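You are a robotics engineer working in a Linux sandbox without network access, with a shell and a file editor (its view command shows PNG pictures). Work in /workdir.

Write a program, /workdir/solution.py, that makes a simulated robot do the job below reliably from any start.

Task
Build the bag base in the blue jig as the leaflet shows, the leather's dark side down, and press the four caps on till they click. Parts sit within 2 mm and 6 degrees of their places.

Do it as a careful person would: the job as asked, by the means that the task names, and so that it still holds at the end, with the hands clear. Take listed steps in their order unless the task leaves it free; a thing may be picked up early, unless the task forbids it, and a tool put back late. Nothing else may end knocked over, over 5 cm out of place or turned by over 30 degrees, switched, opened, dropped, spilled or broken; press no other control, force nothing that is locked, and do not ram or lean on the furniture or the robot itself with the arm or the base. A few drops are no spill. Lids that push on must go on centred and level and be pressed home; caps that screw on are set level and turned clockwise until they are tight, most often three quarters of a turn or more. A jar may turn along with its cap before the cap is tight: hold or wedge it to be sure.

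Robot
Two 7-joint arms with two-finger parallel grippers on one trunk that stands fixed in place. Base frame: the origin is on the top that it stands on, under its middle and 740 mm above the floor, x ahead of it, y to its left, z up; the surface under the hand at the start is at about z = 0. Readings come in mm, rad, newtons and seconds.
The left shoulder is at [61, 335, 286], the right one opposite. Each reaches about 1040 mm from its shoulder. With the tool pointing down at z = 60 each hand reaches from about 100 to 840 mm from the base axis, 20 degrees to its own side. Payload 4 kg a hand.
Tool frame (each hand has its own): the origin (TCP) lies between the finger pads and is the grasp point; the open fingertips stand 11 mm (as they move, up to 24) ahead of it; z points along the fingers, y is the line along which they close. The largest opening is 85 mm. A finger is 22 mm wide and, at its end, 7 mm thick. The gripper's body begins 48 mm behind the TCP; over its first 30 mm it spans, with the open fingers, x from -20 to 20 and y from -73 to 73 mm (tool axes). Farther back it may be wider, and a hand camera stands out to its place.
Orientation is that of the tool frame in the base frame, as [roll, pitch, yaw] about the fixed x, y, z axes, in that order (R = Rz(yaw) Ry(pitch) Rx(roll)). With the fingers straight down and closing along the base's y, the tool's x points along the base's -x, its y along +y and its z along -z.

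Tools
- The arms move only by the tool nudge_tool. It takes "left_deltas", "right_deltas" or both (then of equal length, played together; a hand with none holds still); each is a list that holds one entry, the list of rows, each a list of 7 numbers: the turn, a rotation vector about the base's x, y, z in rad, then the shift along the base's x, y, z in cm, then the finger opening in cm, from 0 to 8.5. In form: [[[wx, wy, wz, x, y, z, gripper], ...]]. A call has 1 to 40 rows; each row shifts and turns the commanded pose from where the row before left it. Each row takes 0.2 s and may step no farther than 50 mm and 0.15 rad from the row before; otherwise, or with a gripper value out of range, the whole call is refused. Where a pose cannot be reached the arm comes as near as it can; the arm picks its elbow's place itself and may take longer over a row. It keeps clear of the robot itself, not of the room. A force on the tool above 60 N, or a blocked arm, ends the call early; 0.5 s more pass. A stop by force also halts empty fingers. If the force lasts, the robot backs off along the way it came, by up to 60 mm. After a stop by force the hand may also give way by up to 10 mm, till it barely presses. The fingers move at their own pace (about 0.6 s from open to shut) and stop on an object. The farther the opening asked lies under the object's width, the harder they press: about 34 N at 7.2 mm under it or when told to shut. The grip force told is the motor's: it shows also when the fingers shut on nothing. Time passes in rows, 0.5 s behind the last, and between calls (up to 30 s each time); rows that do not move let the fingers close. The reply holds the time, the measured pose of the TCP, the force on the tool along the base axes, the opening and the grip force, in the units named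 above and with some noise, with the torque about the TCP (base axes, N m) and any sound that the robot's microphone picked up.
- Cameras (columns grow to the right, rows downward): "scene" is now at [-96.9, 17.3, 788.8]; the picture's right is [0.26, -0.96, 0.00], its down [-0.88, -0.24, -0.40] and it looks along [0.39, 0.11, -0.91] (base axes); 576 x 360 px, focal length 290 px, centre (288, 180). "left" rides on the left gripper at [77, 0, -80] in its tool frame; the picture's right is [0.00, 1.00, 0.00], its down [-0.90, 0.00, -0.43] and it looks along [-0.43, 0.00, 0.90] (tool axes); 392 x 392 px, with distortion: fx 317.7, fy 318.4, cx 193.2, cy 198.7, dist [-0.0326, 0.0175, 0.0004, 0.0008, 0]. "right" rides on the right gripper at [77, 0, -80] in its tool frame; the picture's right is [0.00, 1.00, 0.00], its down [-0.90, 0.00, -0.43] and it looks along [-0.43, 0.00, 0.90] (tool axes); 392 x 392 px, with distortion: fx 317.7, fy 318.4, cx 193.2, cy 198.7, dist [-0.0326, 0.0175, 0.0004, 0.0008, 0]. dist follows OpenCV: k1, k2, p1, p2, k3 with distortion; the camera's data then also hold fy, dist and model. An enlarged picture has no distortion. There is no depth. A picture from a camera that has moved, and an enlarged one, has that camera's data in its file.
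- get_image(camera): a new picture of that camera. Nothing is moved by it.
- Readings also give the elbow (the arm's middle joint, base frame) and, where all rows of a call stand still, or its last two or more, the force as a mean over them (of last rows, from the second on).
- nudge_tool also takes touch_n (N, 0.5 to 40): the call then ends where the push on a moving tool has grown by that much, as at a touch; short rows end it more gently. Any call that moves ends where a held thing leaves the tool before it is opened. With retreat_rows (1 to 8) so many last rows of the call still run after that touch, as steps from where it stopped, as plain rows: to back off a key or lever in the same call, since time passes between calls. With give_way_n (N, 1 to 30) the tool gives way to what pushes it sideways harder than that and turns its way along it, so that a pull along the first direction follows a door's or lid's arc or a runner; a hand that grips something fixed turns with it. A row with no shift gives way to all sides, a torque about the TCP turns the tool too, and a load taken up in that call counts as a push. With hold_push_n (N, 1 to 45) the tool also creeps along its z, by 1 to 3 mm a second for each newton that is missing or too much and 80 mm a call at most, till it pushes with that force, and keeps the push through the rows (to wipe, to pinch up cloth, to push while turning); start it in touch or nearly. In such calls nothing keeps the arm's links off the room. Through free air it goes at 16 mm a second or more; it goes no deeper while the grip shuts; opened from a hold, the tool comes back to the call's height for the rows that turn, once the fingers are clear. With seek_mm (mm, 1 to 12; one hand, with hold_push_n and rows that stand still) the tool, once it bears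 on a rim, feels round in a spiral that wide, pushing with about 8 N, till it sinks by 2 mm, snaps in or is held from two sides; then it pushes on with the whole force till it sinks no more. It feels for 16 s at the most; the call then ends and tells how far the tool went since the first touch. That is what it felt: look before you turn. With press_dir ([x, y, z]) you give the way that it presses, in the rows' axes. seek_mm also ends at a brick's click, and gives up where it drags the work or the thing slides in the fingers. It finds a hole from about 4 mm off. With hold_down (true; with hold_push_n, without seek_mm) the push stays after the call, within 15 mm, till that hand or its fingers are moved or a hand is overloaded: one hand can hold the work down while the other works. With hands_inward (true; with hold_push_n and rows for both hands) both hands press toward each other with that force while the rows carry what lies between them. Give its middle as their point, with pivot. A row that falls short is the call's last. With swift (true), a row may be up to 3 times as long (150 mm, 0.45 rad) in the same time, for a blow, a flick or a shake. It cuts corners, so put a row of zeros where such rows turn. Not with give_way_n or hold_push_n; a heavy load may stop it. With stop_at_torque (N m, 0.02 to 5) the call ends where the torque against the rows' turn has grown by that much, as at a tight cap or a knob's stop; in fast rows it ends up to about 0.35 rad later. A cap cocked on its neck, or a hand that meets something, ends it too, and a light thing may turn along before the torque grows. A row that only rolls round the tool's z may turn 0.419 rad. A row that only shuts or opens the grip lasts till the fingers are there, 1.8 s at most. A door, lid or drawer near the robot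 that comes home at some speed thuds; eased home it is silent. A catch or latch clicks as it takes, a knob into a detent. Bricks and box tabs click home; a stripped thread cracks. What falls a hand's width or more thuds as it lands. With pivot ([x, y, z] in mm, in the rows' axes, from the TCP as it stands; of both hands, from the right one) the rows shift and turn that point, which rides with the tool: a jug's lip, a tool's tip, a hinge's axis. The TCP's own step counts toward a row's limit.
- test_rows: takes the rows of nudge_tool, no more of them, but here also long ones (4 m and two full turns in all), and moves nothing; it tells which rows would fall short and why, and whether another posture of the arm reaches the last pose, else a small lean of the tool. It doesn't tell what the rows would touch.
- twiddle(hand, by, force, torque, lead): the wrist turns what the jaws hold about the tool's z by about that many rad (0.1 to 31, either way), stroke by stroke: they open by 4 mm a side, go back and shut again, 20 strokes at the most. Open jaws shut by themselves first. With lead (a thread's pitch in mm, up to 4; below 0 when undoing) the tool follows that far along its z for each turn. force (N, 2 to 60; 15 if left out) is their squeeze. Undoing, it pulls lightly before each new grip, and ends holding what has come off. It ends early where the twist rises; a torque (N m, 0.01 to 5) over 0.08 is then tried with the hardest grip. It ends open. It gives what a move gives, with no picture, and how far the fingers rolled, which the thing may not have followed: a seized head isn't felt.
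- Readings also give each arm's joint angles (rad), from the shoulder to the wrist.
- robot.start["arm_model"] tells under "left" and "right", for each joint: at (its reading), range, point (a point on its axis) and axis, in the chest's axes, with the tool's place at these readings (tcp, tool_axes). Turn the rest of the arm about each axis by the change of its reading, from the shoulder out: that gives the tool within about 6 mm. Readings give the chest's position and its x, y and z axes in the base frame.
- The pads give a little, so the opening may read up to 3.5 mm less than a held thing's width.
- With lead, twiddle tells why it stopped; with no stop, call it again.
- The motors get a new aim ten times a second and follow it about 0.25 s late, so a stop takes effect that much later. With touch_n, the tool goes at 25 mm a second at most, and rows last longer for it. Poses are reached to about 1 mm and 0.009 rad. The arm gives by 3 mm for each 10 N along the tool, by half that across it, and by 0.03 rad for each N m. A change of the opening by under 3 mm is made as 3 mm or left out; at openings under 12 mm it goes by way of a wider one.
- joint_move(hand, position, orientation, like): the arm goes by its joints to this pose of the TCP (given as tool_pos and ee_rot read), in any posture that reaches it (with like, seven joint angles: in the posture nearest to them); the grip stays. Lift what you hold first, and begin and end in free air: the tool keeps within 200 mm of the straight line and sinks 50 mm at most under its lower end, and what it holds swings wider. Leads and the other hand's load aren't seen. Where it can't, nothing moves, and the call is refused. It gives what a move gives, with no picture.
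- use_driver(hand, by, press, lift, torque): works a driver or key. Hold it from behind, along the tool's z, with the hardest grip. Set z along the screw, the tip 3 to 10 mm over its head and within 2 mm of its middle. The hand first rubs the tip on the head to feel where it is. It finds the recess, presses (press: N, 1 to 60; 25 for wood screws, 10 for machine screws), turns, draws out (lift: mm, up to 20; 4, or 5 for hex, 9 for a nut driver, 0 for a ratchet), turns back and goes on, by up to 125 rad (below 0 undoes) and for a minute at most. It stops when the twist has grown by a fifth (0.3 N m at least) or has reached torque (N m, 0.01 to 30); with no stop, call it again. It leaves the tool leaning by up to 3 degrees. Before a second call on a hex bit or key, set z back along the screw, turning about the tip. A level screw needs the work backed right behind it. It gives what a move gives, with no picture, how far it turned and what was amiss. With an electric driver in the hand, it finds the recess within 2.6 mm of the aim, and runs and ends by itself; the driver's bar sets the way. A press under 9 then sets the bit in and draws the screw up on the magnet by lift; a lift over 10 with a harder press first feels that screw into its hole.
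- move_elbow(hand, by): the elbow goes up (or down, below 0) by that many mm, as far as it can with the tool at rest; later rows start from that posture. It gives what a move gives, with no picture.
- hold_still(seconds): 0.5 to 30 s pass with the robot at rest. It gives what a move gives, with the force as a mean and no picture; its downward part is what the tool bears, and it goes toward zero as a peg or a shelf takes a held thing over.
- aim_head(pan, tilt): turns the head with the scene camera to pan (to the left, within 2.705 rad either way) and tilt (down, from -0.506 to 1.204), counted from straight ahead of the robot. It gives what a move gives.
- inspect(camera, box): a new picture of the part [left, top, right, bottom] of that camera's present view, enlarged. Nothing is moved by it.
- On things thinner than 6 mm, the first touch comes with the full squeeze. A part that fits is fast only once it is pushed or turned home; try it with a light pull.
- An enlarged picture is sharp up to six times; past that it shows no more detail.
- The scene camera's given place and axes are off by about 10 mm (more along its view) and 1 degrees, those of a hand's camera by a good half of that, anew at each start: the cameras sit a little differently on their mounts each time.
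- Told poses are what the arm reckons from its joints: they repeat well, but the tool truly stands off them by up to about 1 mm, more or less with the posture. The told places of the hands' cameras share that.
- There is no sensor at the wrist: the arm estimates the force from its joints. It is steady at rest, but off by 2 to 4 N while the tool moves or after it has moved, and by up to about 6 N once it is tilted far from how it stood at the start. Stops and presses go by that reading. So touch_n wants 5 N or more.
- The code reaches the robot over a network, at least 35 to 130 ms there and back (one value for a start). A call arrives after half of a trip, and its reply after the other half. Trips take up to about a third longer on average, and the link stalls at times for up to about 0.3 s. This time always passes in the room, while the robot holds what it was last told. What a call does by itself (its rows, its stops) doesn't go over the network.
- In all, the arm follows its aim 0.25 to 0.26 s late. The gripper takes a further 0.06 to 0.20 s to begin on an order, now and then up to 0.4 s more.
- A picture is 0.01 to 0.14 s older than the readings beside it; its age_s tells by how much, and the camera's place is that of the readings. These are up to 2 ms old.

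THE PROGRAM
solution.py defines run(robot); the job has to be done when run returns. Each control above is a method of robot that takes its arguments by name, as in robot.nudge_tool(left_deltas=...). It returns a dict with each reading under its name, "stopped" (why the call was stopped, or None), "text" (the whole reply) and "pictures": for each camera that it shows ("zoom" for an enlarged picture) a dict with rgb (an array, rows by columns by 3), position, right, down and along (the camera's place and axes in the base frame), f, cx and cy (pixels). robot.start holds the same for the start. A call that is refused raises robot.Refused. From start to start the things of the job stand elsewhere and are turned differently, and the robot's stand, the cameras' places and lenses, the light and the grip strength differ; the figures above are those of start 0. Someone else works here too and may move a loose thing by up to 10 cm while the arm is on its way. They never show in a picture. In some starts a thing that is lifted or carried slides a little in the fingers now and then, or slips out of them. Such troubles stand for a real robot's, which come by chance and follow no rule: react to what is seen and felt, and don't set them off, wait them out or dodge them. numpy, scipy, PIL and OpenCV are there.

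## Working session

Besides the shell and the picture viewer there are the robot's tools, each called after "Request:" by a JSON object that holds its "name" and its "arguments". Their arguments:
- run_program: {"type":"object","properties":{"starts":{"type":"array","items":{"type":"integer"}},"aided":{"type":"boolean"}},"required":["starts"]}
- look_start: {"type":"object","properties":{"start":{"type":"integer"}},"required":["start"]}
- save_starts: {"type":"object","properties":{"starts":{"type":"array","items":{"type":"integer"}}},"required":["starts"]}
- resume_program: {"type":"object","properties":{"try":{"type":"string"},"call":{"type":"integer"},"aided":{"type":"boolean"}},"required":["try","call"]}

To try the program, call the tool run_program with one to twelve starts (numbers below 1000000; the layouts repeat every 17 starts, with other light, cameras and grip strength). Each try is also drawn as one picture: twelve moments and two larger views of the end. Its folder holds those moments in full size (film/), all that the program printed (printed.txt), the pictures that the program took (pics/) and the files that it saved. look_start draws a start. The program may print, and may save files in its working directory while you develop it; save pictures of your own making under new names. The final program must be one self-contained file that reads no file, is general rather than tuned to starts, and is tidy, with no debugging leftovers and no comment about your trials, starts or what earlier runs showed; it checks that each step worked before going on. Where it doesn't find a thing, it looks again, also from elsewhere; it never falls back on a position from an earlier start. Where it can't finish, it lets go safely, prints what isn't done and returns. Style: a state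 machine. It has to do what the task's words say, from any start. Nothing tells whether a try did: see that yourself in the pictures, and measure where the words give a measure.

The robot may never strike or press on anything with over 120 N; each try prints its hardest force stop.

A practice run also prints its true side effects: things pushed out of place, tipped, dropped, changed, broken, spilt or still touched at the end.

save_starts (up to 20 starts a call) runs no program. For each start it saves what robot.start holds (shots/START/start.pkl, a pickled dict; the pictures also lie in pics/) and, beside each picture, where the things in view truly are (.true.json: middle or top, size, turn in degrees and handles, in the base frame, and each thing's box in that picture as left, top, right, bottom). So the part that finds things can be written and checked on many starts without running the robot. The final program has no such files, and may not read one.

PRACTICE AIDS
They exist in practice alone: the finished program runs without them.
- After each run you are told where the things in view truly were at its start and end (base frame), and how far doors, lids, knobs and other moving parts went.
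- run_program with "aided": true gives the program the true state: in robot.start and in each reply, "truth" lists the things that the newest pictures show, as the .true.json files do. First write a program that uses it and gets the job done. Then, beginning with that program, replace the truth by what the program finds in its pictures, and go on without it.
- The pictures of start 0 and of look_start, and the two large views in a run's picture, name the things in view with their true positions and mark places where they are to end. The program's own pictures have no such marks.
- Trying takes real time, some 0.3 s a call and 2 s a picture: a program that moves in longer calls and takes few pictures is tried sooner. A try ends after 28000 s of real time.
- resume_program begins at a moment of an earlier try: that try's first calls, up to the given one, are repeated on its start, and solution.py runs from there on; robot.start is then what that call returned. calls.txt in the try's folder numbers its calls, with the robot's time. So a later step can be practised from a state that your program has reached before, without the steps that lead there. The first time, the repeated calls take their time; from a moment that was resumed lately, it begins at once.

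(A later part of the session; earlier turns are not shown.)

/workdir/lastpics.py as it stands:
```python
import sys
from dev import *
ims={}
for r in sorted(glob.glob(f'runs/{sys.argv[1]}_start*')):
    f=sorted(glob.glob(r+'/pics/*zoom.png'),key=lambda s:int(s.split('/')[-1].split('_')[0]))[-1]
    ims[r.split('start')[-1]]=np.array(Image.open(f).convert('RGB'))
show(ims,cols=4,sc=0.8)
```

Request:
{"name": "run_program", "arguments": {"starts": [51012,51013,51014,51015,51016,73001,73008,73015,73022,73029,73036,73043], "aided": false}}

```text
start 51012: the program ran to its end; ended at 708 s after 610 calls; force stops 0; side effects: none; picture: runs/059_start51012/film.png
truly, at the start (base frame, mm): brown leather panel middle [348.0, 273.0, 23.0], turned -90.0 degrees; grey stiffener panel middle [172.0, 273.0, 23.0], turned -90.0 degrees; red lining panel middle [260.0, 273.0, 23.0], turned -90.0 degrees; brass bag foot middle [297.0, -381.0, 21.0], turned -4.0 degrees; silver rivet cap middle [290.0, -237.0, 19.0], turned -90.0 degrees; silver rivet cap middle [290.0, -287.0, 19.0], turned -90.0 degrees; silver rivet cap middle [290.0, -337.0, 19.0], turned -90.0 degrees; thread spool middle [635.0, -357.0, 32.0], turned -90.0 degrees; thread spool middle [650.0, -437.0, 32.0], turned -90.0 degrees; thread spool middle [640.0, -517.0, 32.0], turned -90.0 degrees; bag base leaflet middle [576.0, 358.0, 133.0], turned -89.0 degrees; bag base board middle [260.0, 3.0, 11.0], turned -90.0 degrees
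truly, at the end (base frame, mm): brown leather panel middle [220.0, 4.0, 34.0], turned -90.0 degrees; grey stiffener panel middle [220.0, 4.0, 37.0], turned -90.0 degrees; red lining panel middle [220.0, 4.0, 40.0], turned -90.0 degrees; silver rivet cap middle [236.0, 79.0, 47.0], turned -90.0 degrees; silver rivet cap middle [205.0, -71.0, 47.0], turned -64.0 degrees; silver rivet cap middle [205.0, 79.0, 47.0], turned -62.0 degrees; silver rivet cap middle [236.0, -71.0, 47.0], turned -28.0 degrees; bag base leaflet middle [576.0, 358.0, 133.0], turned -89.0 degrees
Setback: the foot could not be measured
The bag base is built, and its four caps are pressed home.

start 51013: the program ran to its end; ended at 627 s after 531 calls; force stops 0; side effects: none; picture: runs/059_start51013/film.png
truly, at the start (base frame, mm): brown leather panel middle [348.0, 323.0, 23.0], turned -90.0 degrees; grey stiffener panel middle [172.0, 323.0, 23.0], turned -90.0 degrees; red lining panel middle [260.0, 323.0, 23.0], turned -90.0 degrees; brass bag foot middle [394.0, -233.0, 12.0], turned -123.0 degrees; bag base leaflet middle [521.0, 367.0, 133.0], turned -93.0 degrees; thread spool middle [635.0, -307.0, 32.0], turned -90.0 degrees; bag base board middle [260.0, 53.0, 11.0], turned -90.0 degrees; blue base jig middle [220.0, 53.0, 19.0], turned -90.0 degrees; thread spool middle [650.0, -387.0, 32.0], turned -90.0 degrees; thread spool middle [640.0, -467.0, 32.0], turned -90.0 degrees
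truly, at the end (base frame, mm): brown leather panel middle [220.0, 52.0, 34.0], turned -90.0 degrees; grey stiffener panel middle [220.0, 52.0, 37.0], turned -90.0 degrees; red lining panel middle [220.0, 52.0, 40.0], turned -90.0 degrees; silver rivet cap middle [236.0, 127.0, 47.0], turned -90.0 degrees; silver rivet cap middle [205.0, 128.0, 47.0], turned -90.0 degrees; silver rivet cap middle [205.0, -22.0, 47.0], turned -66.0 degrees; silver rivet cap middle [235.0, -22.0, 47.0], turned -62.0 degrees; bag base leaflet middle [521.0, 367.0, 133.0], turned -93.0 degrees
The bag base is built, and its four caps are pressed home.

start 51014: the program ran to its end; ended at 617 s after 539 calls; force stops 0; side effects: none; picture: runs/059_start51014/film.png
truly, at the start (base frame, mm): brown leather panel middle [348.0, 323.0, 23.0], turned -90.0 degrees; grey stiffener panel middle [172.0, 323.0, 23.0], turned -90.0 degrees; red lining panel middle [260.0, 323.0, 23.0], turned -90.0 degrees; brass bag foot middle [361.0, -300.0, 21.0], turned -39.0 degrees; bag base leaflet middle [528.0, 330.0, 133.0], turned -84.0 degrees; bag base board middle [260.0, 53.0, 11.0], turned -90.0 degrees; blue base jig middle [220.0, 53.0, 19.0], turned -90.0 degrees; thread spool middle [635.0, -307.0, 32.0], turned -90.0 degrees; thread spool middle [650.0, -387.0, 32.0], turned -90.0 degrees
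truly, at the end (base frame, mm): brown leather panel middle [220.0, 52.0, 34.0], turned -90.0 degrees; grey stiffener panel middle [220.0, 52.0, 37.0], turned -90.0 degrees; red lining panel middle [220.0, 52.0, 40.0], turned -90.0 degrees; silver rivet cap middle [235.0, 128.0, 47.0], turned -89.0 degrees; silver rivet cap middle [205.0, 128.0, 47.0], turned -91.0 degrees; silver rivet cap middle [235.0, -22.0, 48.0], turned -67.0 degrees; silver rivet cap middle [205.0, -22.0, 47.0], turned -63.0 degrees; bag base leaflet middle [528.0, 330.0, 133.0], turned -84.0 degrees
The bag base is built, and its four caps are pressed home.

start 51015: the program ran to its end; ended at 644 s after 533 calls; force stops 0; side effects: none; picture: runs/059_start51015/film.png
truly, at the start (base frame, mm): brown leather panel middle [348.0, 323.0, 23.0], turned -90.0 degrees; grey stiffener panel middle [172.0, 323.0, 23.0], turned -90.0 degrees; red lining panel middle [260.0, 323.0, 23.0], turned -90.0 degrees; bag base leaflet middle [534.0, 357.0, 133.0], turned -90.0 degrees; thread spool middle [635.0, -307.0, 32.0], turned -90.0 degrees; thread spool middle [650.0, -387.0, 32.0], turned -90.0 degrees; thread spool middle [640.0, -467.0, 32.0], turned -90.0 degrees; bag base board middle [260.0, 53.0, 11.0], turned -90.0 degrees; blue base jig middle [220.0, 53.0, 19.0], turned -90.0 degrees
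truly, at the end (base frame, mm): brown leather panel middle [220.0, 54.0, 34.0], turned -90.0 degrees; grey stiffener panel middle [219.0, 54.0, 37.0], turned -90.0 degrees; red lining panel middle [220.0, 53.0, 40.0], turned -90.0 degrees; silver rivet cap middle [205.0, -22.0, 47.0], turned -90.0 degrees; silver rivet cap middle [205.0, 128.0, 47.0], turned -91.0 degrees; silver rivet cap middle [235.0, 128.0, 47.0], turned -63.0 degrees; silver rivet cap middle [235.0, -22.0, 47.0], turned -62.0 degrees; bag base leaflet middle [534.0, 357.0, 133.0], turned -90.0 degrees
The bag base is built, and its four caps are pressed home.

start 51016: the program ran to its end; ended at 639 s after 558 calls; force stops 0; side effects: none; picture: runs/059_start51016/film.png
truly, at the start (base frame, mm): brown leather panel middle [348.0, 323.0, 23.0], turned -90.0 degrees; grey stiffener panel middle [172.0, 323.0, 23.0], turned -90.0 degrees; red lining panel middle [260.0, 323.0, 23.0], turned -90.0 degrees; brass bag foot middle [327.0, -288.0, 21.0], turned -117.0 degrees; bag base leaflet middle [553.0, 348.0, 133.0], turned -91.0 degrees; thread spool middle [635.0, -307.0, 32.0], turned -90.0 degrees; bag base board middle [260.0, 53.0, 11.0], turned -90.0 degrees; blue base jig middle [220.0, 53.0, 19.0], turned -90.0 degrees; thread spool middle [650.0, -387.0, 32.0], turned -90.0 degrees
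truly, at the end (base frame, mm): brown leather panel middle [220.0, 53.0, 34.0], turned -90.0 degrees; grey stiffener panel middle [220.0, 53.0, 37.0], turned -90.0 degrees; red lining panel middle [220.0, 53.0, 40.0], turned -90.0 degrees; silver rivet cap middle [205.0, 129.0, 47.0], turned -88.0 degrees; silver rivet cap middle [236.0, 129.0, 47.0], turned -90.0 degrees; silver rivet cap middle [204.0, -21.0, 47.0], turned -67.0 degrees; silver rivet cap middle [235.0, -22.0, 47.0], turned -64.0 degrees; bag base leaflet middle [553.0, 348.0, 133.0], turned -91.0 degrees
The bag base is built, and its four caps are pressed home.

start 73001: the program ran to its end; ended at 879 s after 722 calls; force stops 0; side effects: none; picture: runs/059_start73001/film.png
truly, at the start (base frame, mm): brown leather panel middle [348.0, 323.0, 23.0], turned -90.0 degrees; grey stiffener panel middle [172.0, 323.0, 23.0], turned -90.0 degrees; red lining panel middle [260.0, 323.0, 23.0], turned -90.0 degrees; brass bag foot middle [410.0, -148.0, 7.0], turned 84.0 degrees; thread spool middle [635.0, -307.0, 32.0], turned -90.0 degrees; thread spool middle [650.0, -387.0, 32.0], turned -90.0 degrees; bag base leaflet middle [553.0, 330.0, 133.0], turned -94.0 degrees; thread spool middle [640.0, -467.0, 32.0], turned -90.0 degrees; bag base board middle [260.0, 53.0, 11.0], turned -90.0 degrees; blue base jig middle [220.0, 53.0, 19.0], turned -90.0 degrees
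truly, at the end (base frame, mm): brown leather panel middle [219.0, 51.0, 34.0], turned -90.0 degrees; grey stiffener panel middle [220.0, 51.0, 37.0], turned -90.0 degrees; red lining panel middle [220.0, 51.0, 40.0], turned -90.0 degrees; silver rivet cap middle [235.0, 127.0, 47.0], turned -90.0 degrees; silver rivet cap middle [205.0, 127.0, 47.0], turned -90.0 degrees; silver rivet cap middle [205.0, -23.0, 47.0], turned 157.0 degrees; silver rivet cap middle [235.0, -23.0, 47.0], turned 157.0 degrees; bag base leaflet middle [553.0, 330.0, 133.0], turned -94.0 degrees
The foot did not go in.
Setback: the right arm was stopped: stopped in row 4 (right hand): the held thing left the tool; the commanded pose is now the measured one
The bag base is built, and its four caps are pressed home.

start 73008: the program ran to its end; ended at 876 s after 722 calls; force stops 0; side effects: none; picture: runs/059_start73008/film.png
truly, at the start (base frame, mm): brown leather panel middle [348.0, 323.0, 23.0], turned -90.0 degrees; grey stiffener panel middle [172.0, 323.0, 23.0], turned -90.0 degrees; red lining panel middle [260.0, 323.0, 23.0], turned -90.0 degrees; brass bag foot middle [210.0, -277.0, 21.0], turned -56.0 degrees; brass bag foot middle [334.0, -324.0, 21.0], turned -170.0 degrees; silver rivet cap middle [290.0, -137.0, 19.0], turned -90.0 degrees; silver rivet cap middle [290.0, -187.0, 19.0], turned -90.0 degrees; silver rivet cap middle [290.0, -237.0, 19.0], turned -90.0 degrees; silver rivet cap middle [290.0, -287.0, 19.0], turned -90.0 degrees; bag base board middle [260.0, 53.0, 11.0], turned -90.0 degrees; blue base jig middle [220.0, 53.0, 19.0], turned -90.0 degrees; bag base leaflet middle [535.0, 405.0, 133.0], turned -93.0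 degrees; thread spool middle [635.0, -307.0, 32.0], turned -90.0 degrees; thread spool middle [650.0, -387.0, 32.0], turned -90.0 degrees; thread spool middle [640.0, -467.0, 32.0], turned -90.0 degrees
truly, at the end (base frame, mm): brown leather panel middle [221.0, 52.0, 34.0], turned -90.0 degrees; grey stiffener panel middle [221.0, 52.0, 37.0], turned -90.0 degrees; red lining panel middle [220.0, 52.0, 40.0], turned -90.0 degrees; silver rivet cap middle [236.0, 127.0, 47.0], turned -90.0 degrees; silver rivet cap middle [205.0, 128.0, 47.0], turned -90.0 degrees; silver rivet cap middle [236.0, -22.0, 47.0], turned -65.0 degrees; silver rivet cap middle [205.0, -22.0, 47.0], turned -26.0 degrees; bag base leaflet middle [535.0, 405.0, 133.0], turned -93.0 degrees
Setback: the left arm was stopped: stopped in row 4 (left hand): the held thing left the tool; the commanded pose is now the measured one
Setback: the right arm was stopped: stopped in row 4 (right hand): the held thing left the tool; the commanded pose is now the measured one
Setback: the right arm was stopped: stopped in row 7 (right hand): the held thing left the tool; the commanded pose is now the measured one
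The bag base is built, and its four caps are pressed home.

start 73015: the program ran to its end; ended at 680 s after 575 calls; force stops 0; side effects: none; picture: runs/059_start73015/film.png
truly, at the start (base frame, mm): brown leather panel middle [348.0, 323.0, 23.0], turned -90.0 degrees; grey stiffener panel middle [172.0, 323.0, 23.0], turned -90.0 degrees; red lining panel middle [260.0, 323.0, 23.0], turned -90.0 degrees; brass bag foot middle [338.0, -241.0, 21.0], turned -145.0 degrees; silver rivet cap middle [290.0, -137.0, 19.0], turned -90.0 degrees; silver rivet cap middle [290.0, -187.0, 19.0], turned -90.0 degrees; silver rivet cap middle [290.0, -237.0, 19.0], turned -90.0 degrees; silver rivet cap middle [290.0, -287.0, 19.0], turned -90.0 degrees; bag base leaflet middle [524.0, 367.0, 133.0], turned -83.0 degrees; bag base board middle [260.0, 53.0, 11.0], turned -90.0 degrees; thread spool middle [635.0, -307.0, 32.0], turned -90.0 degrees; blue base jig middle [220.0, 53.0, 19.0], turned -90.0 degrees; thread spool middle [650.0, -387.0, 32.0], turned -90.0 degrees
truly, at the end (base frame, mm): brown leather panel middle [220.0, 53.0, 34.0], turned -90.0 degrees; grey stiffener panel middle [220.0, 54.0, 37.0], turned -90.0 degrees; red lining panel middle [220.0, 53.0, 40.0], turned -90.0 degrees; silver rivet cap middle [235.0, 128.0, 47.0], turned -90.0 degrees; silver rivet cap middle [204.0, 128.0, 47.0], turned -89.0 degrees; silver rivet cap middle [205.0, -22.0, 47.0], turned -65.0 degrees; silver rivet cap middle [235.0, -22.0, 47.0], turned -66.0 degrees; bag base leaflet middle [524.0, 367.0, 133.0], turned -83.0 degrees
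Setback: the foot could not be measured
The bag base is built, and its four caps are pressed home.

start 73022: the program ran to its end; ended at 818 s after 649 calls; force stops 0; side effects: none; picture: runs/059_start73022/film.png
truly, at the start (base frame, mm): brown leather panel middle [348.0, 323.0, 23.0], turned -90.0 degrees; grey stiffener panel middle [172.0, 323.0, 23.0], turned -90.0 degrees; red lining panel middle [260.0, 323.0, 23.0], turned -90.0 degrees; brass bag foot middle [375.0, -212.0, 21.0], turned -58.0 degrees; silver rivet cap middle [290.0, -137.0, 19.0], turned -90.0 degrees; silver rivet cap middle [290.0, -187.0, 19.0], turned -90.0 degrees; silver rivet cap middle [290.0, -237.0, 19.0], turned -90.0 degrees; silver rivet cap middle [290.0, -287.0, 19.0], turned -90.0 degrees; bag base leaflet middle [548.0, 383.0, 133.0], turned -99.0 degrees; thread spool middle [635.0, -307.0, 32.0], turned -90.0 degrees; bag base board middle [260.0, 53.0, 11.0], turned -90.0 degrees; blue base jig middle [220.0, 53.0, 19.0], turned -90.0 degrees; thread spool middle [650.0, -387.0, 32.0], turned -90.0 degrees
truly, at the end (base frame, mm): brown leather panel middle [220.0, 53.0, 34.0], turned -90.0 degrees; grey stiffener panel middle [220.0, 53.0, 37.0], turned -90.0 degrees; red lining panel middle [219.0, 53.0, 40.0], turned -90.0 degrees; silver rivet cap middle [235.0, 127.0, 48.0], turned -90.0 degrees; silver rivet cap middle [205.0, 127.0, 48.0], turned -90.0 degrees; silver rivet cap middle [235.0, -22.0, 47.0], turned -67.0 degrees; silver rivet cap middle [205.0, -23.0, 47.0], turned -25.0 degrees; bag base leaflet middle [548.0, 383.0, 133.0], turned -99.0 degrees
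Setback: the foot could not be measured
The bag base is built, and its four caps are pressed home.

start 73029: the program ran to its end; ended at 651 s after 547 calls; force stops 0; side effects: none; picture: runs/059_start73029/film.png
truly, at the start (base frame, mm): brown leather panel middle [348.0, 323.0, 23.0], turned -90.0 degrees; grey stiffener panel middle [172.0, 323.0, 23.0], turned -90.0 degrees; red lining panel middle [260.0, 323.0, 23.0], turned -90.0 degrees; brass bag foot middle [361.0, -300.0, 21.0], turned -39.0 degrees; bag base leaflet middle [528.0, 330.0, 133.0], turned -85.0 degrees; bag base board middle [260.0, 53.0, 11.0], turned -90.0 degrees; thread spool middle [635.0, -307.0, 32.0], turned -90.0 degrees; blue base jig middle [220.0, 53.0, 19.0], turned -90.0 degrees; thread spool middle [650.0, -387.0, 32.0], turned -90.0 degrees; thread spool middle [640.0, -467.0, 32.0], turned -90.0 degrees
truly, at the end (base frame, mm): brown leather panel middle [220.0, 52.0, 34.0], turned -90.0 degrees; grey stiffener panel middle [221.0, 52.0, 37.0], turned -90.0 degrees; red lining panel middle [221.0, 52.0, 40.0], turned -90.0 degrees; silver rivet cap middle [205.0, -22.0, 47.0], turned -90.0 degrees; silver rivet cap middle [205.0, 128.0, 47.0], turned -90.0 degrees; silver rivet cap middle [236.0, -23.0, 47.0], turned -63.0 degrees; silver rivet cap middle [236.0, 127.0, 47.0], turned -60.0 degrees; bag base leaflet middle [528.0, 330.0, 133.0], turned -85.0 degrees
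The bag base is built, and its four caps are pressed home.

start 73036: the program ran to its end; ended at 750 s after 645 calls; force stops 0; side effects: none; picture: runs/059_start73036/film.png
truly, at the start (base frame, mm): brown leather panel middle [348.0, 323.0, 23.0], turned -90.0 degrees; grey stiffener panel middle [172.0, 323.0, 23.0], turned -90.0 degrees; red lining panel middle [260.0, 323.0, 23.0], turned -90.0 degrees; thread spool middle [635.0, -307.0, 32.0], turned -90.0 degrees; bag base leaflet middle [501.0, 340.0, 133.0], turned -90.0 degrees; thread spool middle [650.0, -387.0, 32.0], turned -90.0 degrees; bag base board middle [260.0, 53.0, 11.0], turned -90.0 degrees; blue base jig middle [220.0, 53.0, 19.0], turned -90.0 degrees; thread spool middle [640.0, -467.0, 32.0], turned -90.0 degrees
truly, at the end (base frame, mm): brown leather panel middle [219.0, 53.0, 34.0], turned -90.0 degrees; grey stiffener panel middle [219.0, 53.0, 37.0], turned -90.0 degrees; red lining panel middle [220.0, 53.0, 40.0], turned -90.0 degrees; silver rivet cap middle [235.0, 128.0, 47.0], turned -90.0 degrees; silver rivet cap middle [205.0, 129.0, 47.0], turned -90.0 degrees; silver rivet cap middle [235.0, -22.0, 47.0], turned -66.0 degrees; silver rivet cap middle [205.0, -22.0, 47.0], turned -66.0 degrees; bag base leaflet middle [501.0, 340.0, 133.0], turned -90.0 degrees
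Setback: the left arm was stopped: stopped in row 7 (left hand): the held thing left the tool; the commanded pose is now the measured one
The bag base is built, and its four caps are pressed home.

start 73043: the program ran to its end; ended at 600 s after 551 calls; force stops 0; side effects: none; picture: runs/059_start73043/film.png
truly, at the start (base frame, mm): brown leather panel middle [348.0, 223.0, 23.0], turned -90.0 degrees; grey stiffener panel middle [172.0, 223.0, 23.0], turned -90.0 degrees; red lining panel middle [260.0, 223.0, 23.0], turned -90.0 degrees; brass bag foot middle [312.0, -133.0, 21.0], turned -40.0 degrees; bag base board middle [260.0, -47.0, 11.0], turned -90.0 degrees; blue base jig middle [220.0, -47.0, 19.0], turned -90.0 degrees; thread spool middle [635.0, -407.0, 32.0], turned -90.0 degrees; thread spool middle [650.0, -487.0, 32.0], turned -90.0 degrees; bag base leaflet middle [548.0, 323.0, 133.0], turned -92.0 degrees; thread spool middle [640.0, -567.0, 32.0], turned -90.0 degrees
truly, at the end (base frame, mm): brown leather panel middle [220.0, -47.0, 34.0], turned -90.0 degrees; grey stiffener panel middle [220.0, -47.0, 37.0], turned -90.0 degrees; red lining panel middle [220.0, -47.0, 40.0], turned -90.0 degrees; brass bag foot middle [205.0, 28.0, 35.0], turned -41.0 degrees; silver rivet cap middle [236.0, 28.0, 47.0], turned -66.0 degrees; silver rivet cap middle [205.0, 28.0, 47.0], turned -66.0 degrees; silver rivet cap middle [205.0, -122.0, 47.0], turned -30.0 degrees; silver rivet cap middle [235.0, -122.0, 47.0], turned -26.0 degrees; bag base leaflet middle [548.0, 323.0, 133.0], turned -92.0 degrees
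The bag base is built, and its four caps are pressed home.
```

```bash
cd /workdir && python lastpics.py 059 && ls runs/059_start73001 && cat runs/059_start73001/printed.txt && ls runs/059_start73001/film && ls *.py
```

```text
calls.txt
film
film.png
pics
printed.txt
solution.py
The foot did not go in.
Setback: the right arm was stopped: stopped in row 4 (right hand): the held thing left the tool; the commanded pose is now the measured one
The bag base is built, and its four caps are pressed home.
00_0s.png
01_35s.png
02_67s.png
03_109s.png
04_152s.png
05_218s.png
06_286s.png
07_393s.png
08_523s.png
09_646s.png
10_756s.png
11_879s.png
cal0.py
conv.py
dbg.py
dev.py
e1.py
e10.py
e11.py
e12.py
e13.py
e14.py
e15.py
e16.py
e17.py
e18.py
e19.py
e2.py
e20.py
e21.py
e22.py
e23.py
e24.py
e25.py
e26.py
e27.py
e28.py
e3.py
e4.py
e5.py
e6.py
e7.py
e8.py
e9.py
e9b.py
ed.py
h_drop.py
h_panel.py
h_small.py
kin.py
lastpics.py
m0.py
mont.py
off.py
picseq.py
sol_v1.py
sol_v2.py
solution.py
t1.py
t10.py
t2.py
t3.py
t4.py
t5.py
t6.py
t7.py
t8.py
t9.py
t_cap.py
t_feet.py
t_feet2.py
t_leaf.py
t_leaf2.py
t_pan.py
vis0.py
x_feet.py
x_reach.py
x_stop.py
xlib.py
```

View /tmp/a.png

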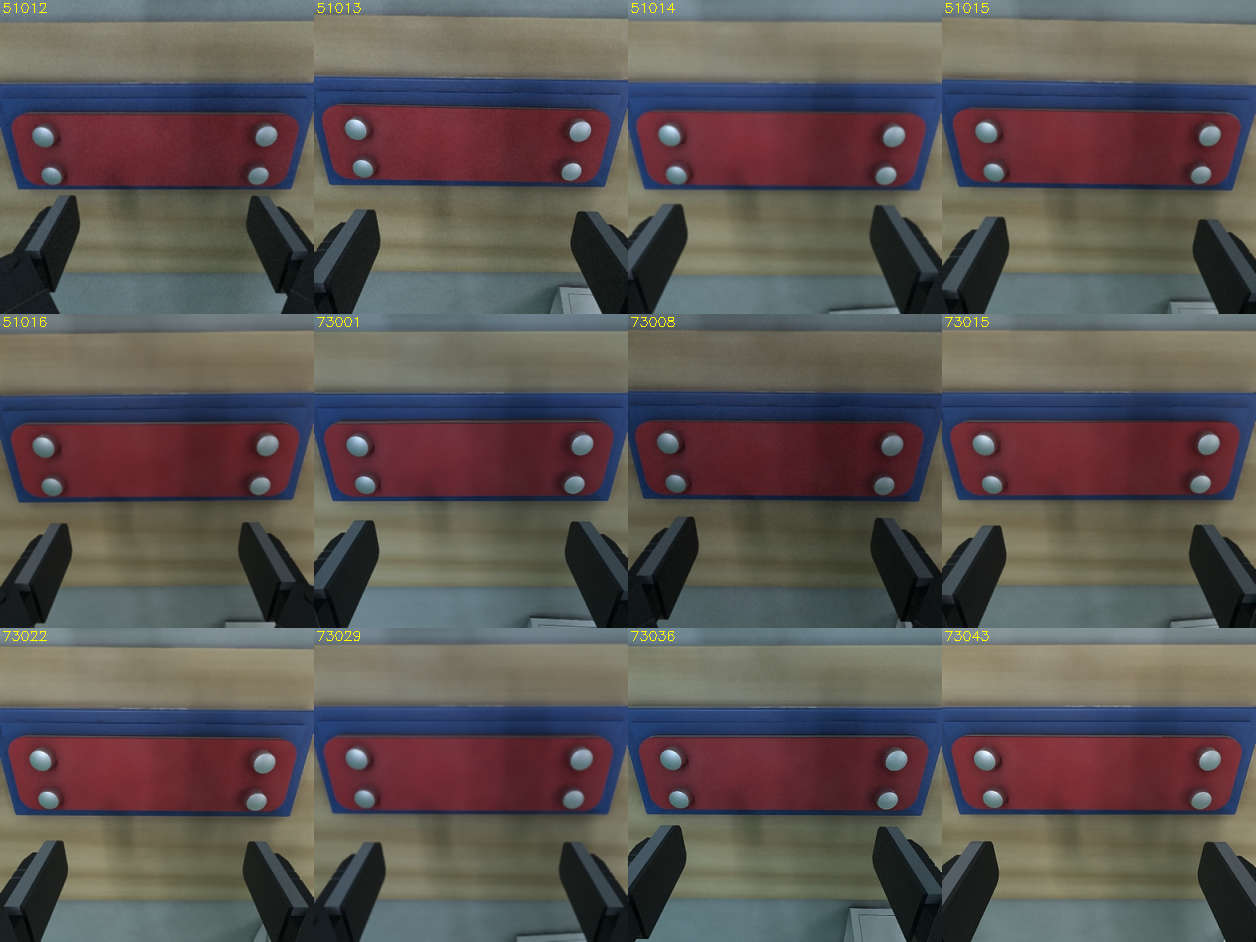

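View /workdir/runs/059_start73001/film.png

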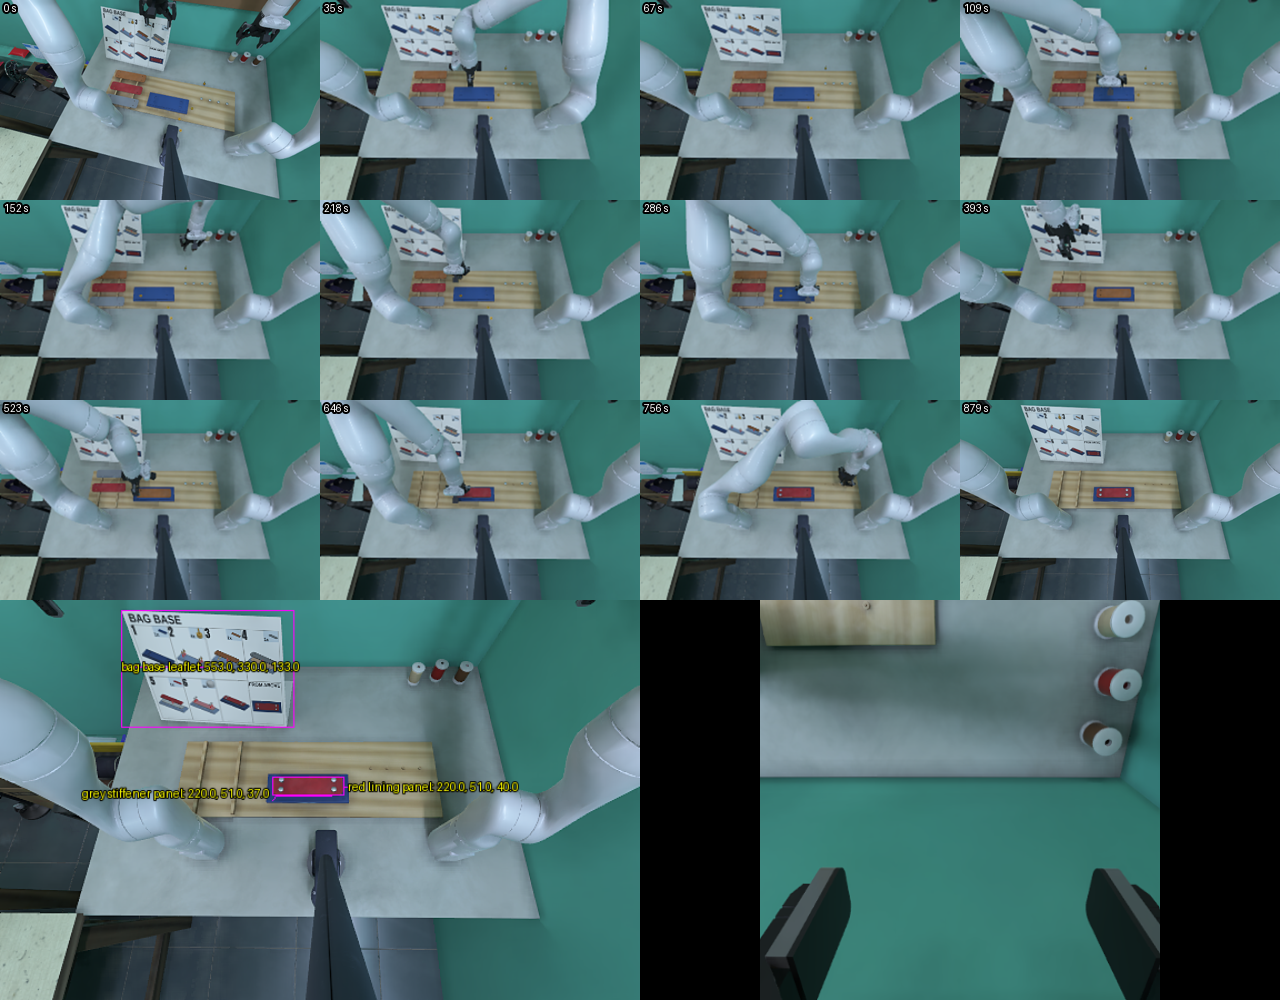

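Request:
{"name": "save_starts", "arguments": {"starts": [73001]}}

```text
shots/73001: start.pkl, pics/000_scene.true.json, pics/000_right.true.json, pics/000_left.true.json
```

```bash
cd /workdir && tail -25 runs/059_start73001/calls.txt | cut -c1-200; cat mk.sh; cat off.py; ls src
```

```text
698 846.6 s nudge_tool
699 848.0 s nudge_tool
700 849.2 s nudge_tool
701 849.2 s test_rows
702 851.4 s nudge_tool
703 852.5 s hold_still
704 852.6 s inspect
705 852.8 s test_rows
706 854.7 s nudge_tool
707 855.8 s hold_still
708 855.9 s inspect
709 858.1 s nudge_tool
710 860.9 s nudge_tool
711 865.0 s nudge_tool
712 865.7 s nudge_tool
713 865.8 s test_rows
714 867.8 s nudge_tool
715 868.9 s hold_still
716 869.0 s inspect
717 869.2 s test_rows
718 872.5 s nudge_tool
719 873.7 s nudge_tool
720 875.0 s nudge_tool
721 876.4 s nudge_tool
722 879.5 s joint_move
#!/bin/bash
# mk.sh [clean | RUN CALL [extra.py]]
cd /workdir
if [ "$1" = clean ]; then cat src/*.py > solution.py; else cat src/*.py dbg.py > solution.py; fi
if [ -n "$2" ]; then echo "_RESUME='$(cat runs/$1/s$(printf %04d $2).txt)'" >> solution.py; fi
if [ -n "$3" ]; then cat $3 >> solution.py; fi
if [ -n "$X" ]; then cat $X >> solution.py; fi
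python -m py_compile solution.py && (python -m pyflakes solution.py 2>/dev/null | head)
import os,types,pickle,zlib,base64
os.chdir('/tmp')
import glob
exec(''.join(open(f).read() for f in sorted(glob.glob('/workdir/src/*.py')))+open('/workdir/dbg.py').read())
os.chdir('/workdir')
class R: Refused=Exception; start=None
def state(run,call):
    n,name,x=pickle.loads(zlib.decompress(base64.b64decode(open(f'runs/{run}/s{call:04d}.txt').read())))
    b,a=_dec(x,R,{}); return name,b,a
00_head.py
10_geom.py
20_picture.py
22_find.py
24_fit.py
30_arm.py
40_build.py
```

```bash
cd /workdir && cat shots/73001/pics/000_scene.true.json | head -c 2500; echo; grep -n "^class \|^def \|    def " solution.py | sed -n 60,220p
```

```text
{"time_s": 0.0, "things": [{"name": "brown leather panel", "centre": [348.0, 323.0, 23.0], "size": [200.0, 56.0, 4.0], "yaw": -90.0, "tilt": 0, "foot_top_z": [21.0, 25.0], "box": [207, 126, 264, 149]}, {"name": "grey stiffener panel", "centre": [172.0, 323.0, 23.0], "size": [200.0, 56.0, 3.0], "yaw": -90.0, "tilt": 0, "foot_top_z": [21.0, 24.0], "box": [193, 168, 250, 195]}, {"name": "red lining panel", "centre": [260.0, 323.0, 23.0], "size": [200.0, 56.0, 3.0], "yaw": -90.0, "tilt": 0, "foot_top_z": [21.0, 24.0], "box": [198, 146, 257, 171]}, {"name": "brass bag foot", "centre": [410.0, -148.0, 7.0], "size": [15.0, 15.0, 24.0], "yaw": 84.0, "tilt": 90, "foot_top_z": [-3.0, 18.0]}, {"name": "thread spool", "centre": [635.0, -307.0, 32.0], "size": [42.0, 42.0, 64.0], "yaw": -90.0, "tilt": 0, "foot_top_z": [0.0, 65.0], "box": [409, 93, 429, 113]}, {"name": "thread spool", "centre": [650.0, -387.0, 32.0], "size": [42.0, 42.0, 64.0], "yaw": -90.0, "tilt": 0, "foot_top_z": [0.0, 65.0], "box": [431, 93, 452, 113]}, {"name": "bag base leaflet", "centre": [553.0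, 330.0, 133.0], "size": [420.0, 193.0, 265.0], "yaw": -94.0, "tilt": 0, "foot_top_z": [0.0, 265.0], "box": [181, 11, 310, 128]}, {"name": "thread spool", "centre": [640.0, -467.0, 32.0], "size": [42.0, 42.0, 64.0], "yaw": -90.0, "tilt": 0, "foot_top_z": [0.0, 65.0], "box": [452, 99, 475, 119]}, {"name": "bag base board", "centre": [260.0, 53.0, 11.0], "size": [780.0, 250.0, 21.0], "yaw": -90.0, "tilt": 0, "foot_top_z": [0.0, 21.0], "box": [191, 125, 423, 238]}, {"name": "blue base jig", "centre": [220.0, 53.0, 19.0], "size": [240.0, 90.0, 19.0], "yaw": -90.0, "tilt": 0, "foot_top_z": [9.0, 28.0], "box": [263, 166, 341, 206]}]}
434:class Drum(Outline):
437:    def distinct(self, picture, frame):
449:    def slopes(self, picture):
453:def panel_outline():
474:def match(picture, frame, outline, reach):
495:def trace(picture, frame, outline, width):
518:def fit(pictures, frame, outline, free, widths=(1.5, 0.7, 0.6)):
526:    def misses(step):
543:def best_supported(fits):
547:def locate(picture, frame, outline, reach, free="xy"):
551:def locate_circle(picture, point, outline, reach):
557:def pattern_frame(places):
564:def calibrate_camera(sights, jig, error):
566:    def misses(x):
577:def axis_frame(point, yaw, tilt):
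582:def border_of(picture, mask, near, reach):
594:def outside(picture, border, frame, shapes):
602:def fit_brass(pictures, near):
619:    def misses(x):
631:def fit_colour(picture, kind, slab):
643:    def misses(step):
653:def measure_panel(picture, kind, near):
664:def match_in_space(pictures, near, outline, heights):
669:    def guess(z):
677:def measure_foot(pictures, near):
689:def crossing(pictures, points):
696:def fit_drum(pictures, near):
708:def measure_cap(pictures, near):
722:class Camera:
725:    def __init__(self, robot, name):
732:    def picture(self, told, points=None):
744:    def balance(self, pictures, jig, margin=30.0):
751:class Arm:
754:    def __init__(self, robot, name):
771:    def reading(self, key):
775:    def frame(self):
780:    def pose(self):
784:    def opening(self):
788:    def lens_place(self):
792:    def rest(self):
795:    def look(self, points=None):
805:    def bearing(self, point):
808:    def wound(self, point, yaw):
813:    def comfort(self, target):
821:    def reaches(self, *path):
828:    def steps(self, path, step, turn=0.13):
839:    def rows(self, path, step, turn=0.13):
844:    def still(self, count):
847:    def play(self, rows, **options):
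857:    def move(self, *path, step=30.0, slack=3.0):
871:    def feel(self, target, force, step):
880:    def lower(self, z, force=7.0, step=2.5):
884:    def push(self, force):
888:    def feel_way_in(self):
894:    def settle(self, target, tolerance=0.3):
904:    def grip(self, gap):
908:    def rise(self, z, step=20.0):
913:    def route(self, target):
924:    def lift_elbow(self):
934:    def travel(self, target, *beyond, step=30.0):
943:    def view(self, point, yaw, distance):
949:    def come_out(self):
953:    def park(self):
993:def shape_of(kind):
997:def on_rack(panel):
1002:class Held:
1009:    def lean(self):
1014:    def keeps_missing(self):
1017:    def centre(self):
1021:    def carried_to(self, point, yaw, pitch=0.0):
1026:class Builder:
1029:    def __init__(self, robot):
1051:    def run(self):
1067:    def wanted(self):
1074:    def fitting(self):
1080:    def over_jig(self, z):
1083:    def places(self, z):
1087:    def take_jig(self, frame):
1091:    def loose_panels(self):
1094:    def boxes(self, but_near=None):
1105:    def off_leaflet(self, point):
1111:    def tried(self, kind, point):
1115:    def failures(self, grasp):
1120:    def ranked(self, kind, spots):
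1128:    def note_loose_parts(self, views, half):
1145:    def use(self, arm):
1152:    def strain(self, arm, path):
1161:    def choose(self, options):
1172:    def jig_yaws(self, across):
1178:    def small_grasps(self, arm, kind, part):
1210:    def panel_grasps(self, arm, kind, part, offsets=(0.0, 28.0, -28.0, 73.0, -73.0), leans=(0.0, 0.2, -0.2)):
1224:    def passing_grasps(self, arm, kind, part):
1229:    def hemmed_in(self, kind, part, ways):
1233:    def small_strokes(self, part):
1244:    def panel_strokes(self, panel):
1251:            def crowding(xs, ys):
1262:    def in_line(self, start, end, yaw):
1269:    def rack_landings(self):
1280:    def board_landings(self):
1300:    def grips(self, kind):
1304:    def part(self):
1308:    def look_past_feet(self, point, half):
1317:    def look_from_above(self, point, half):
1329:    def hover(self, mouth, yaw, height):
1334:    def insert(self, mouth, yaw, height, depth):
1341:    def missed(self):
1350:    def let_go(self, gap):
1358:    def survey(self):
1388:    def calibrate(self):
1435:    def correct_scene(self, shift):
1443:    def sweep(self):
1458:    def inspect(self):
1497:    def seated(self, picture):
1510:    def note_strays(self, picture):
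1524:    def seek(self):
1531:    def seek_small(self, kind):
1564:    def panel_view(self, kind, rough):
1573:    def sight_pins(self, kind):
1601:    def seek_panel(self, kind):
1626:    def shove(self, kind, part):
1649:    def grasp(self, kind, part, ways, then):
1677:    def turn_over(self):
1703:    def set_down(self):
1721:    def fit_foot(self):
1739:    def fit_panel(self):
1765:    def fit_cap(self):
1789:    def press(self, k):
1809:    def recover(self):
1826:    def find_jig(self):
1838:    def finish(self):
1843:    def give_up(self):
1856:def run(robot):
```

```bash
cd /workdir && sed -n 400,575p solution.py; sed -n 650,662p solution.py; sed -n 1456,1510p solution.py; cat dev.py | head -60
```

```text
    def __add__(self, other):
        return Outline(np.vstack([self.points, other.points]), np.vstack([self.tangents, other.tangents]),
                       np.append(self.walls, other.walls), self.contrast)

    def only(self, chosen):
        return Outline(self.points[chosen], self.tangents[chosen], self.walls[chosen], self.contrast)

    def distinct(self, picture, frame):
        """The points in view, but for those whose wall shows and doubles the edge."""
        facing = np.sum((frame.inner(picture.camera.p) - self.points) * np.cross(self.tangents, UP), axis=1) > 0
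        return self.only(picture.shows(frame.outer(self.points), 4) & ~(facing & self.walls))

    def seen(self, picture, frame):
        """The points' pixels and outward directions in the picture."""
        pixels = picture.project(frame.outer(self.points))
        along = unit(picture.project(frame.outer(self.points + 0.1 * self.tangents)) - pixels)
        return pixels, along[:, ::-1] * [-1, 1]

    def slopes(self, picture):
        if self.contrast is None:
            return picture.slopes
        return [(slope @ np.float32(self.contrast))[..., None] for slope in picture.slopes]

    def strength(self, slopes):
        return np.linalg.norm(slopes, axis=-1) if self.contrast is None else slopes[..., 0]


def circles(middles, radius, contrast=None, count=48):
    angles = np.arange(count) * 2 * np.pi / count
    points = (np.reshape(middles, (-1, 1, 3)) + radius * heading(angles)).reshape(-1, 3)
    return Outline(points, np.resize(heading(angles + np.pi / 2), points.shape), np.full(len(points), False), contrast)


class Drum(Outline):
    """The outline of a cap in any position: its rims and its bore where they show, and its flanks."""

    def distinct(self, picture, frame):
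        eye = unit(frame.inner(picture.camera.p) + UP * CAP_HEIGHT / 2)
        outline = circles(-UP * CAP_HEIGHT, BORE_RADIUS, count=24).only(np.full(24, eye[2] < -0.2))
        for z, radius, face in ((0.0, CAP_CROWN_RADIUS, 1), (-CAP_HEIGHT, CAP_RADIUS, -1)):
            rim = circles(UP * z, radius)
            outline += rim.only((rim.points[:, :2] @ eye[:2] > 0) | (face * eye[2] > 0.1))
        if abs(eye[2]) < 0.9:
            across, steps = unit(np.cross(eye, UP)) * CAP_RADIUS, np.arange(1.5, CAP_HEIGHT - 0.5, 0.8)[:, None]
            for side in (1, -1):
                outline += Outline(side * across - UP * steps, UP + 0 * steps, np.full(len(steps), False))
        return outline.distinct(picture, frame)

    def slopes(self, picture):
        return picture.sharp_slopes


def panel_outline():
    """The holes and the straight edges of a panel, from the middle of its upper face."""
    outline = circles(PATTERN, HOLE_RADIUS, count=24)
    for quarter in range(4):
        outward, along = heading(quarter * np.pi / 2), heading((quarter + 1) * np.pi / 2)
        distance, half = PANEL_SIZE[quarter % 2] / 2, PANEL_SIZE[1 - quarter % 2] / 2 - PANEL_CORNER
        steps = np.arange(-half, half, 2.5)[:, None]
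        outline += Outline(outward * distance + along * steps, along + 0 * steps, np.full(len(steps), True))
    return outline


POCKET = circles(np.zeros(3), POCKET_RADIUS, contrast=(-0.5, 0.0, 1.0))
POCKET_PAIR = circles(PATTERN[:2] * [0, 1, 0], POCKET_RADIUS, POCKET.contrast)
HEAD = circles(np.zeros(3), HEAD_RADIUS)
PIN_TIP = circles(np.zeros(3), PIN_TIP_RADIUS, contrast=(0.0, -1.0, 0.0), count=32)
CROWN = circles(np.zeros(3), CAP_CROWN_RADIUS)
UNDERSIDE = circles(np.zeros(3), CAP_RADIUS) + circles(np.zeros(3), BORE_RADIUS, count=32)
DRUM = Drum(CROWN.points, CROWN.tangents, CROWN.walls)
PANEL = panel_outline()


def match(picture, frame, outline, reach):
    """The frame, shifted in its plane by up to `reach`, at which the picture shows the outline best, and a score."""
    scale = picture.pixels_per_mm(frame.p)
    shrink = min(1.0, 4.0 / scale)
    span = int(reach * scale * shrink) + 1
    slopes = [np.atleast_3d(cv2.resize(s, None, fx=shrink, fy=shrink, interpolation=cv2.INTER_AREA))
              for s in outline.slopes(picture)]
    soft = 2 * np.median(np.hypot(*slopes)) + 0.5
    damping = np.sqrt((slopes[0] ** 2 + slopes[1] ** 2).sum(-1, keepdims=True)) + 2 * soft
    across, down = (np.pad(s / damping, ((2 * span,) * 2, (2 * span,) * 2, (0, 0))) for s in slopes)
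    pixels, normals = outline.distinct(picture, frame).seen(picture, frame)
    score = np.zeros((2 * span + 1,) * 2, np.float32)
    for (x, y), (nx, ny) in zip(np.rint((pixels + 0.5) * shrink - 0.5).astype(int) + span, np.float32(normals)):
        window = np.s_[max(y, 0):y + 2 * span + 1, max(x, 0):x + 2 * span + 1]
        if across[window].shape[:2] == score.shape:
            strength = outline.strength(across[window] * nx + down[window] * ny)
            score += strength * np.abs(strength)
    shift = (np.array(cv2.minMaxLoc(score)[3]) - span) / shrink
    return Frame(picture.on_plane(picture.project(frame.p) + shift, frame.p[2]), frame.R), float(score.max())


def trace(picture, frame, outline, width):
    """Looks across each point of the outline for the strongest edge within `width`.

    Gives the points in view, the edges' pixels, their normals, and which edges run the outline's way.
    """
    outline = outline.distinct(picture, frame)
    if not len(outline.points):
        return outline.points, np.zeros((0, 2)), np.zeros((0, 2)), np.zeros(0, bool)
    pixels, normals = outline.seen(picture, frame)
    steps = np.linspace(-1, 1, 33) * max(width * picture.pixels_per_mm(frame.p), 2.5)
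    grid = np.float32(pixels[:, None] + steps[:, None] * normals[:, None])
    across, down = (np.atleast_3d(cv2.remap(s, grid[..., 0], grid[..., 1], cv2.INTER_CUBIC))
                    for s in outline.slopes(picture))
    nx, ny = normals.T[..., None, None]
    strength = outline.strength(across * nx + down * ny)
    each, best = np.arange(len(pixels)), np.argmax(strength[:, 1:-1], axis=1) + 1
    before, peak, after = (strength[each, best + k] for k in (-1, 0, 1))
    between = np.clip((after - before) / (2 * np.maximum(2 * peak - before - after, 1e-6)), -1, 1)
    offsets = steps[best] + between * (steps[1] - steps[0])
    aligned = peak > 2 * np.abs(outline.strength(down * nx - across * ny)[each, best])
    return outline.points, pixels + offsets[:, None] * normals, normals, aligned


def fit(pictures, frame, outline, free, widths=(1.5, 0.7, 0.6)):
    """Fits the outline to the pictures' edges; `free` names the ways it may move, from "xyzuvw" (shifts, turns).

    Gives the frame and the share of the outline that the pictures bear out.
    """
    axes = np.diag([1, 1, 1] + [1 / np.abs(outline.points).max()] * 3)[["xyzuvw".index(way) for way in free]]
    slacks = [max(0.2 * picture.pixels_per_mm(frame.p), 0.8) for picture in pictures]

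    def misses(step):
        moved = frame.moved(step @ axes)
        return np.concatenate([np.sum((picture.project(moved.outer(points)) - edges) * normals, -1) / slack
                               for picture, slack, (points, edges, normals, _) in zip(pictures, slacks, traces)])

    for width in widths:
        traces = [trace(picture, frame, outline, width) for picture in pictures]
        aligned = np.concatenate([traced[3] for traced in traces])
        if aligned.sum() < 12:
            return frame, 0.0
        step = least_squares(lambda s: np.append(misses(s)[aligned], 0.1 * s), np.zeros(len(free)),
                             loss="cauchy", f_scale=max(0.6, width / 2), max_nfev=30).x
        support = float(np.mean(aligned & (np.abs(misses(step)) < 1)))
        frame = frame.moved(step @ axes)
    return frame, support


def best_supported(fits):
    return max(fits, key=lambda found: found[1])


def locate(picture, frame, outline, reach, free="xy"):
    return fit([picture], match(picture, frame, outline, reach)[0], outline, free)


def locate_circle(picture, point, outline, reach):
    """As locate, for a level circle at a known height, which may look a little larger or smaller than it is."""
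    frame, support = locate(picture, Frame.level(point), outline, reach, "xyz")
    return Frame.level(picture.on_plane(picture.project(frame.p), point[2])), support


def pattern_frame(places):
    """The level frame that lays the hole pattern best on these four places."""
    middle = np.mean(places, axis=0)
    turn = np.sum(((places - middle) @ [1, 1j, 0]) * (PATTERN @ [1, -1j, 0]))
    return Frame.level(middle, np.angle(turn))


def calibrate_camera(sights, jig, error):
    """Finds a hand camera's error and the jig's frame from sights (picture, pocket's number, pixel)."""
    def misses(x):
        pockets = Frame.level((x[6], x[7], JIG_TOP), x[8]).outer(PATTERN)
        for picture, _, _ in sights:
            picture.camera = picture.told.moved(x[:6])
        return np.concatenate([x[:3] / 4 / len(sights), x[3:6] * 120 / len(sights)]
                              + [picture.project(pockets[k]) - pixel for picture, k, pixel in sights])

    x = least_squares(misses, [*error, *jig.p[:2], jig.yaw], loss="soft_l1", f_scale=0.4, x_scale="jac").x
    return x[:6], Frame.level((x[6], x[7], JIG_TOP), x[8]), float(np.std(misses(x)[6:]))

    return panel, float(np.mean(np.abs(best.fun) < 1) * (0 < panel.p[2] < PIN_TOP + 10))


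def measure_panel(picture, kind, near):
    """The frame of a panel (in the middle of its upper face) on the rack, the pins or the board, or None."""
    middles = [at_height(near, z + PANELS[kind]) for z in (RAIL_TOP, PIN_TOP, BOARD_TOP)]
    slabs = list(filter(None, (find_slab([picture], kind, middle, 150.0) for middle in middles)))
    flats = [fit([picture], slab, PANEL, "xyzw", widths=(5.0, 2.5, 1.5))[0] for slab in slabs]
    found = [(None, 0.55), *(fit([picture], flat, PANEL, "xyzuvw") for flat in flats)]
    if best_supported(found)[1] < 0.78:
        found += [fit_colour(picture, kind, slab) for slab in slabs]
    return best_supported(found)[0]

        return self.seek

    def inspect(self):
        """Look at the jig from close by and note what is properly in it, and what strays on it."""
        arm = self.arm
        view, = self.choose([(cost + 3 * abs(turn), arm, [arm.view(self.jig.p + 15 * heading(yaw), yaw + turn, 200.0)])
                             for cost, yaw in self.jig_yaws(True) for turn in (0.0, 0.4, -0.4)])
        arm.gap = 85.0
        arm.travel(view)
        picture = arm.look(self.jig.outer(PATTERN * [1.8, 4, 1]))
        jig = find_slab([picture], "jig", at_height(self.jig.p, 24.0), 150.0)
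        seen = [kind for kind in list(PANELS)[:self.layers + 1]
                if share(picture, kind, self.over_jig(36.0), PANEL_SIZE / 2) > 0.08]
        if jig and level_distance(jig.p, self.jig.p) < 20:
            self.take_jig(jig)
        elif jig or not seen:  # a panel that lies amiss may hide its rim
            raise Setback("the jig is not where it was seen")
        self.sighted = False
        if not any(self.caps):
            self.layers = list(PANELS).index(seen[-1]) + 1 if seen else 0
            if seen and not self.seated(picture):
                self.layers -= 1
                kind = seen[-1]
                self.sightings[kind].append(find_slab([picture], kind, self.jig.p, 200.0) or self.jig)
                return partial(self.seek_panel, kind)
        if self.layers == 0:
            heads = map(Frame.level, self.places(HEAD_TOP))
            self.feet = [filled and share(picture, "foot", head, 5) > 0.4 and locate(picture, head, HEAD, 5)[1] > 0.5
                         for filled, head in zip(self.feet, heads)]
        if self.wanted == "cap":
            for k, crown in enumerate(self.places(CAP_HOME)):
                if share(picture, "lining", Frame.level(crown), 4) > 0.3:
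                    self.caps[k] = False
                elif not self.caps[k] and self.stuck % 3 != 2:
                    return partial(self.press, k)
            if all(self.caps):
                return self.finish
        if self.wanted not in PANELS:
            self.note_strays(picture)
        return self.seek if self.sightings[self.wanted] and self.stuck % 4 != 3 else self.sweep

    def seated(self, picture):
        """Whether the uppermost panel lies flat over the four pins, and hides what is beneath it."""
        flat, (beneath, kind) = self.over_jig(STACK_TOPS[self.layers]), ["jig", *PANELS][self.layers - 1:][:2]
        ends = [flat.moved([x, 0, 0, 0, 0, 0]) for x in (90.0, -90.0)]
        bared = any(share(picture, beneath, end, (5, 14)) > share(picture, kind, end, (5, 14)) for end in ends)
        panel, _ = locate(picture, flat, PANEL, 7, "xyw")
        panel, support = fit([picture], panel, PANEL, "xyzvw")
        off = np.any(np.abs(panel.outer(PATTERN) - flat.outer(PATTERN)) > (5, 5, 3))
        if bared or off or support < 0.5 or not all(self.feet):
            return False
        self.take_jig(panel)
        return True

    def note_strays(self, picture):
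import glob, json, pickle, numpy as np, cv2
from PIL import Image
np.set_printoptions(precision=2,suppress=True,linewidth=200)
exec(''.join(open(f).read() for f in sorted(glob.glob('/workdir/src/[0-3]*.py'))))
def mk(t,error=np.zeros(6),wood=np.ones(3)):
    rgb,p,R,f,m=t
    return Picture(dict(rgb=rgb,f=f[0],fy=f[1],cx=m[0]+.5,cy=m[1]+.5),Frame(p,R),error,wood)
def load(f,error=np.zeros(6),wood=np.ones(3)):
    d=json.load(open(f.replace('.png','.json'))); d['rgb']=np.array(Image.open(f).convert('RGB')); return Picture(d,told_camera(d),error,wood)
def save(f,im): Image.fromarray(np.clip(im,0,255).astype(np.uint8)).save(f)

def pics(run):
    out={}
    for f in sorted(glob.glob(f'/workdir/runs/{run}/p*.pkl')):
        t,e,w=pickle.load(open(f,'rb')); out[int(f.split('/p')[-1][:-4])]=mk(t,e,w)
    return out
def show(ims,cols=5,sc=1.0,f='/tmp/a.png'):
    out=[]
    for k,im in (ims.items() if isinstance(ims,dict) else enumerate(ims)):
        im=im.rgb if isinstance(im,Picture) else im
        im=cv2.resize(np.clip(im,0,255).astype(np.uint8),None,fx=sc,fy=sc,interpolation=cv2.INTER_AREA); cv2.putText(im,str(k),(2,12),0,.45,(255,255,0)); out.append(im)
    h=max(i.shape[0] for i in out); w=max(i.shape[1] for i in out); W=np.zeros((h*((len(out)+cols-1)//cols),w*cols,3),np.uint8)
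    for k,i in enumerate(out): W[k//cols*h:k//cols*h+i.shape[0],k%cols*w:k%cols*w+i.shape[1]]=i
    save(f,W)
def draw(pic,frame,outline,col=(255,0,0),im=None):
    im=np.ascontiguousarray(np.clip(pic.rgb,0,255).astype(np.uint8)) if im is None else im
    for x,y in pic.project(frame.outer(outline.points)): cv2.circle(im,(int(round(x)),int(round(y))),1,col,-1)
    return im
```

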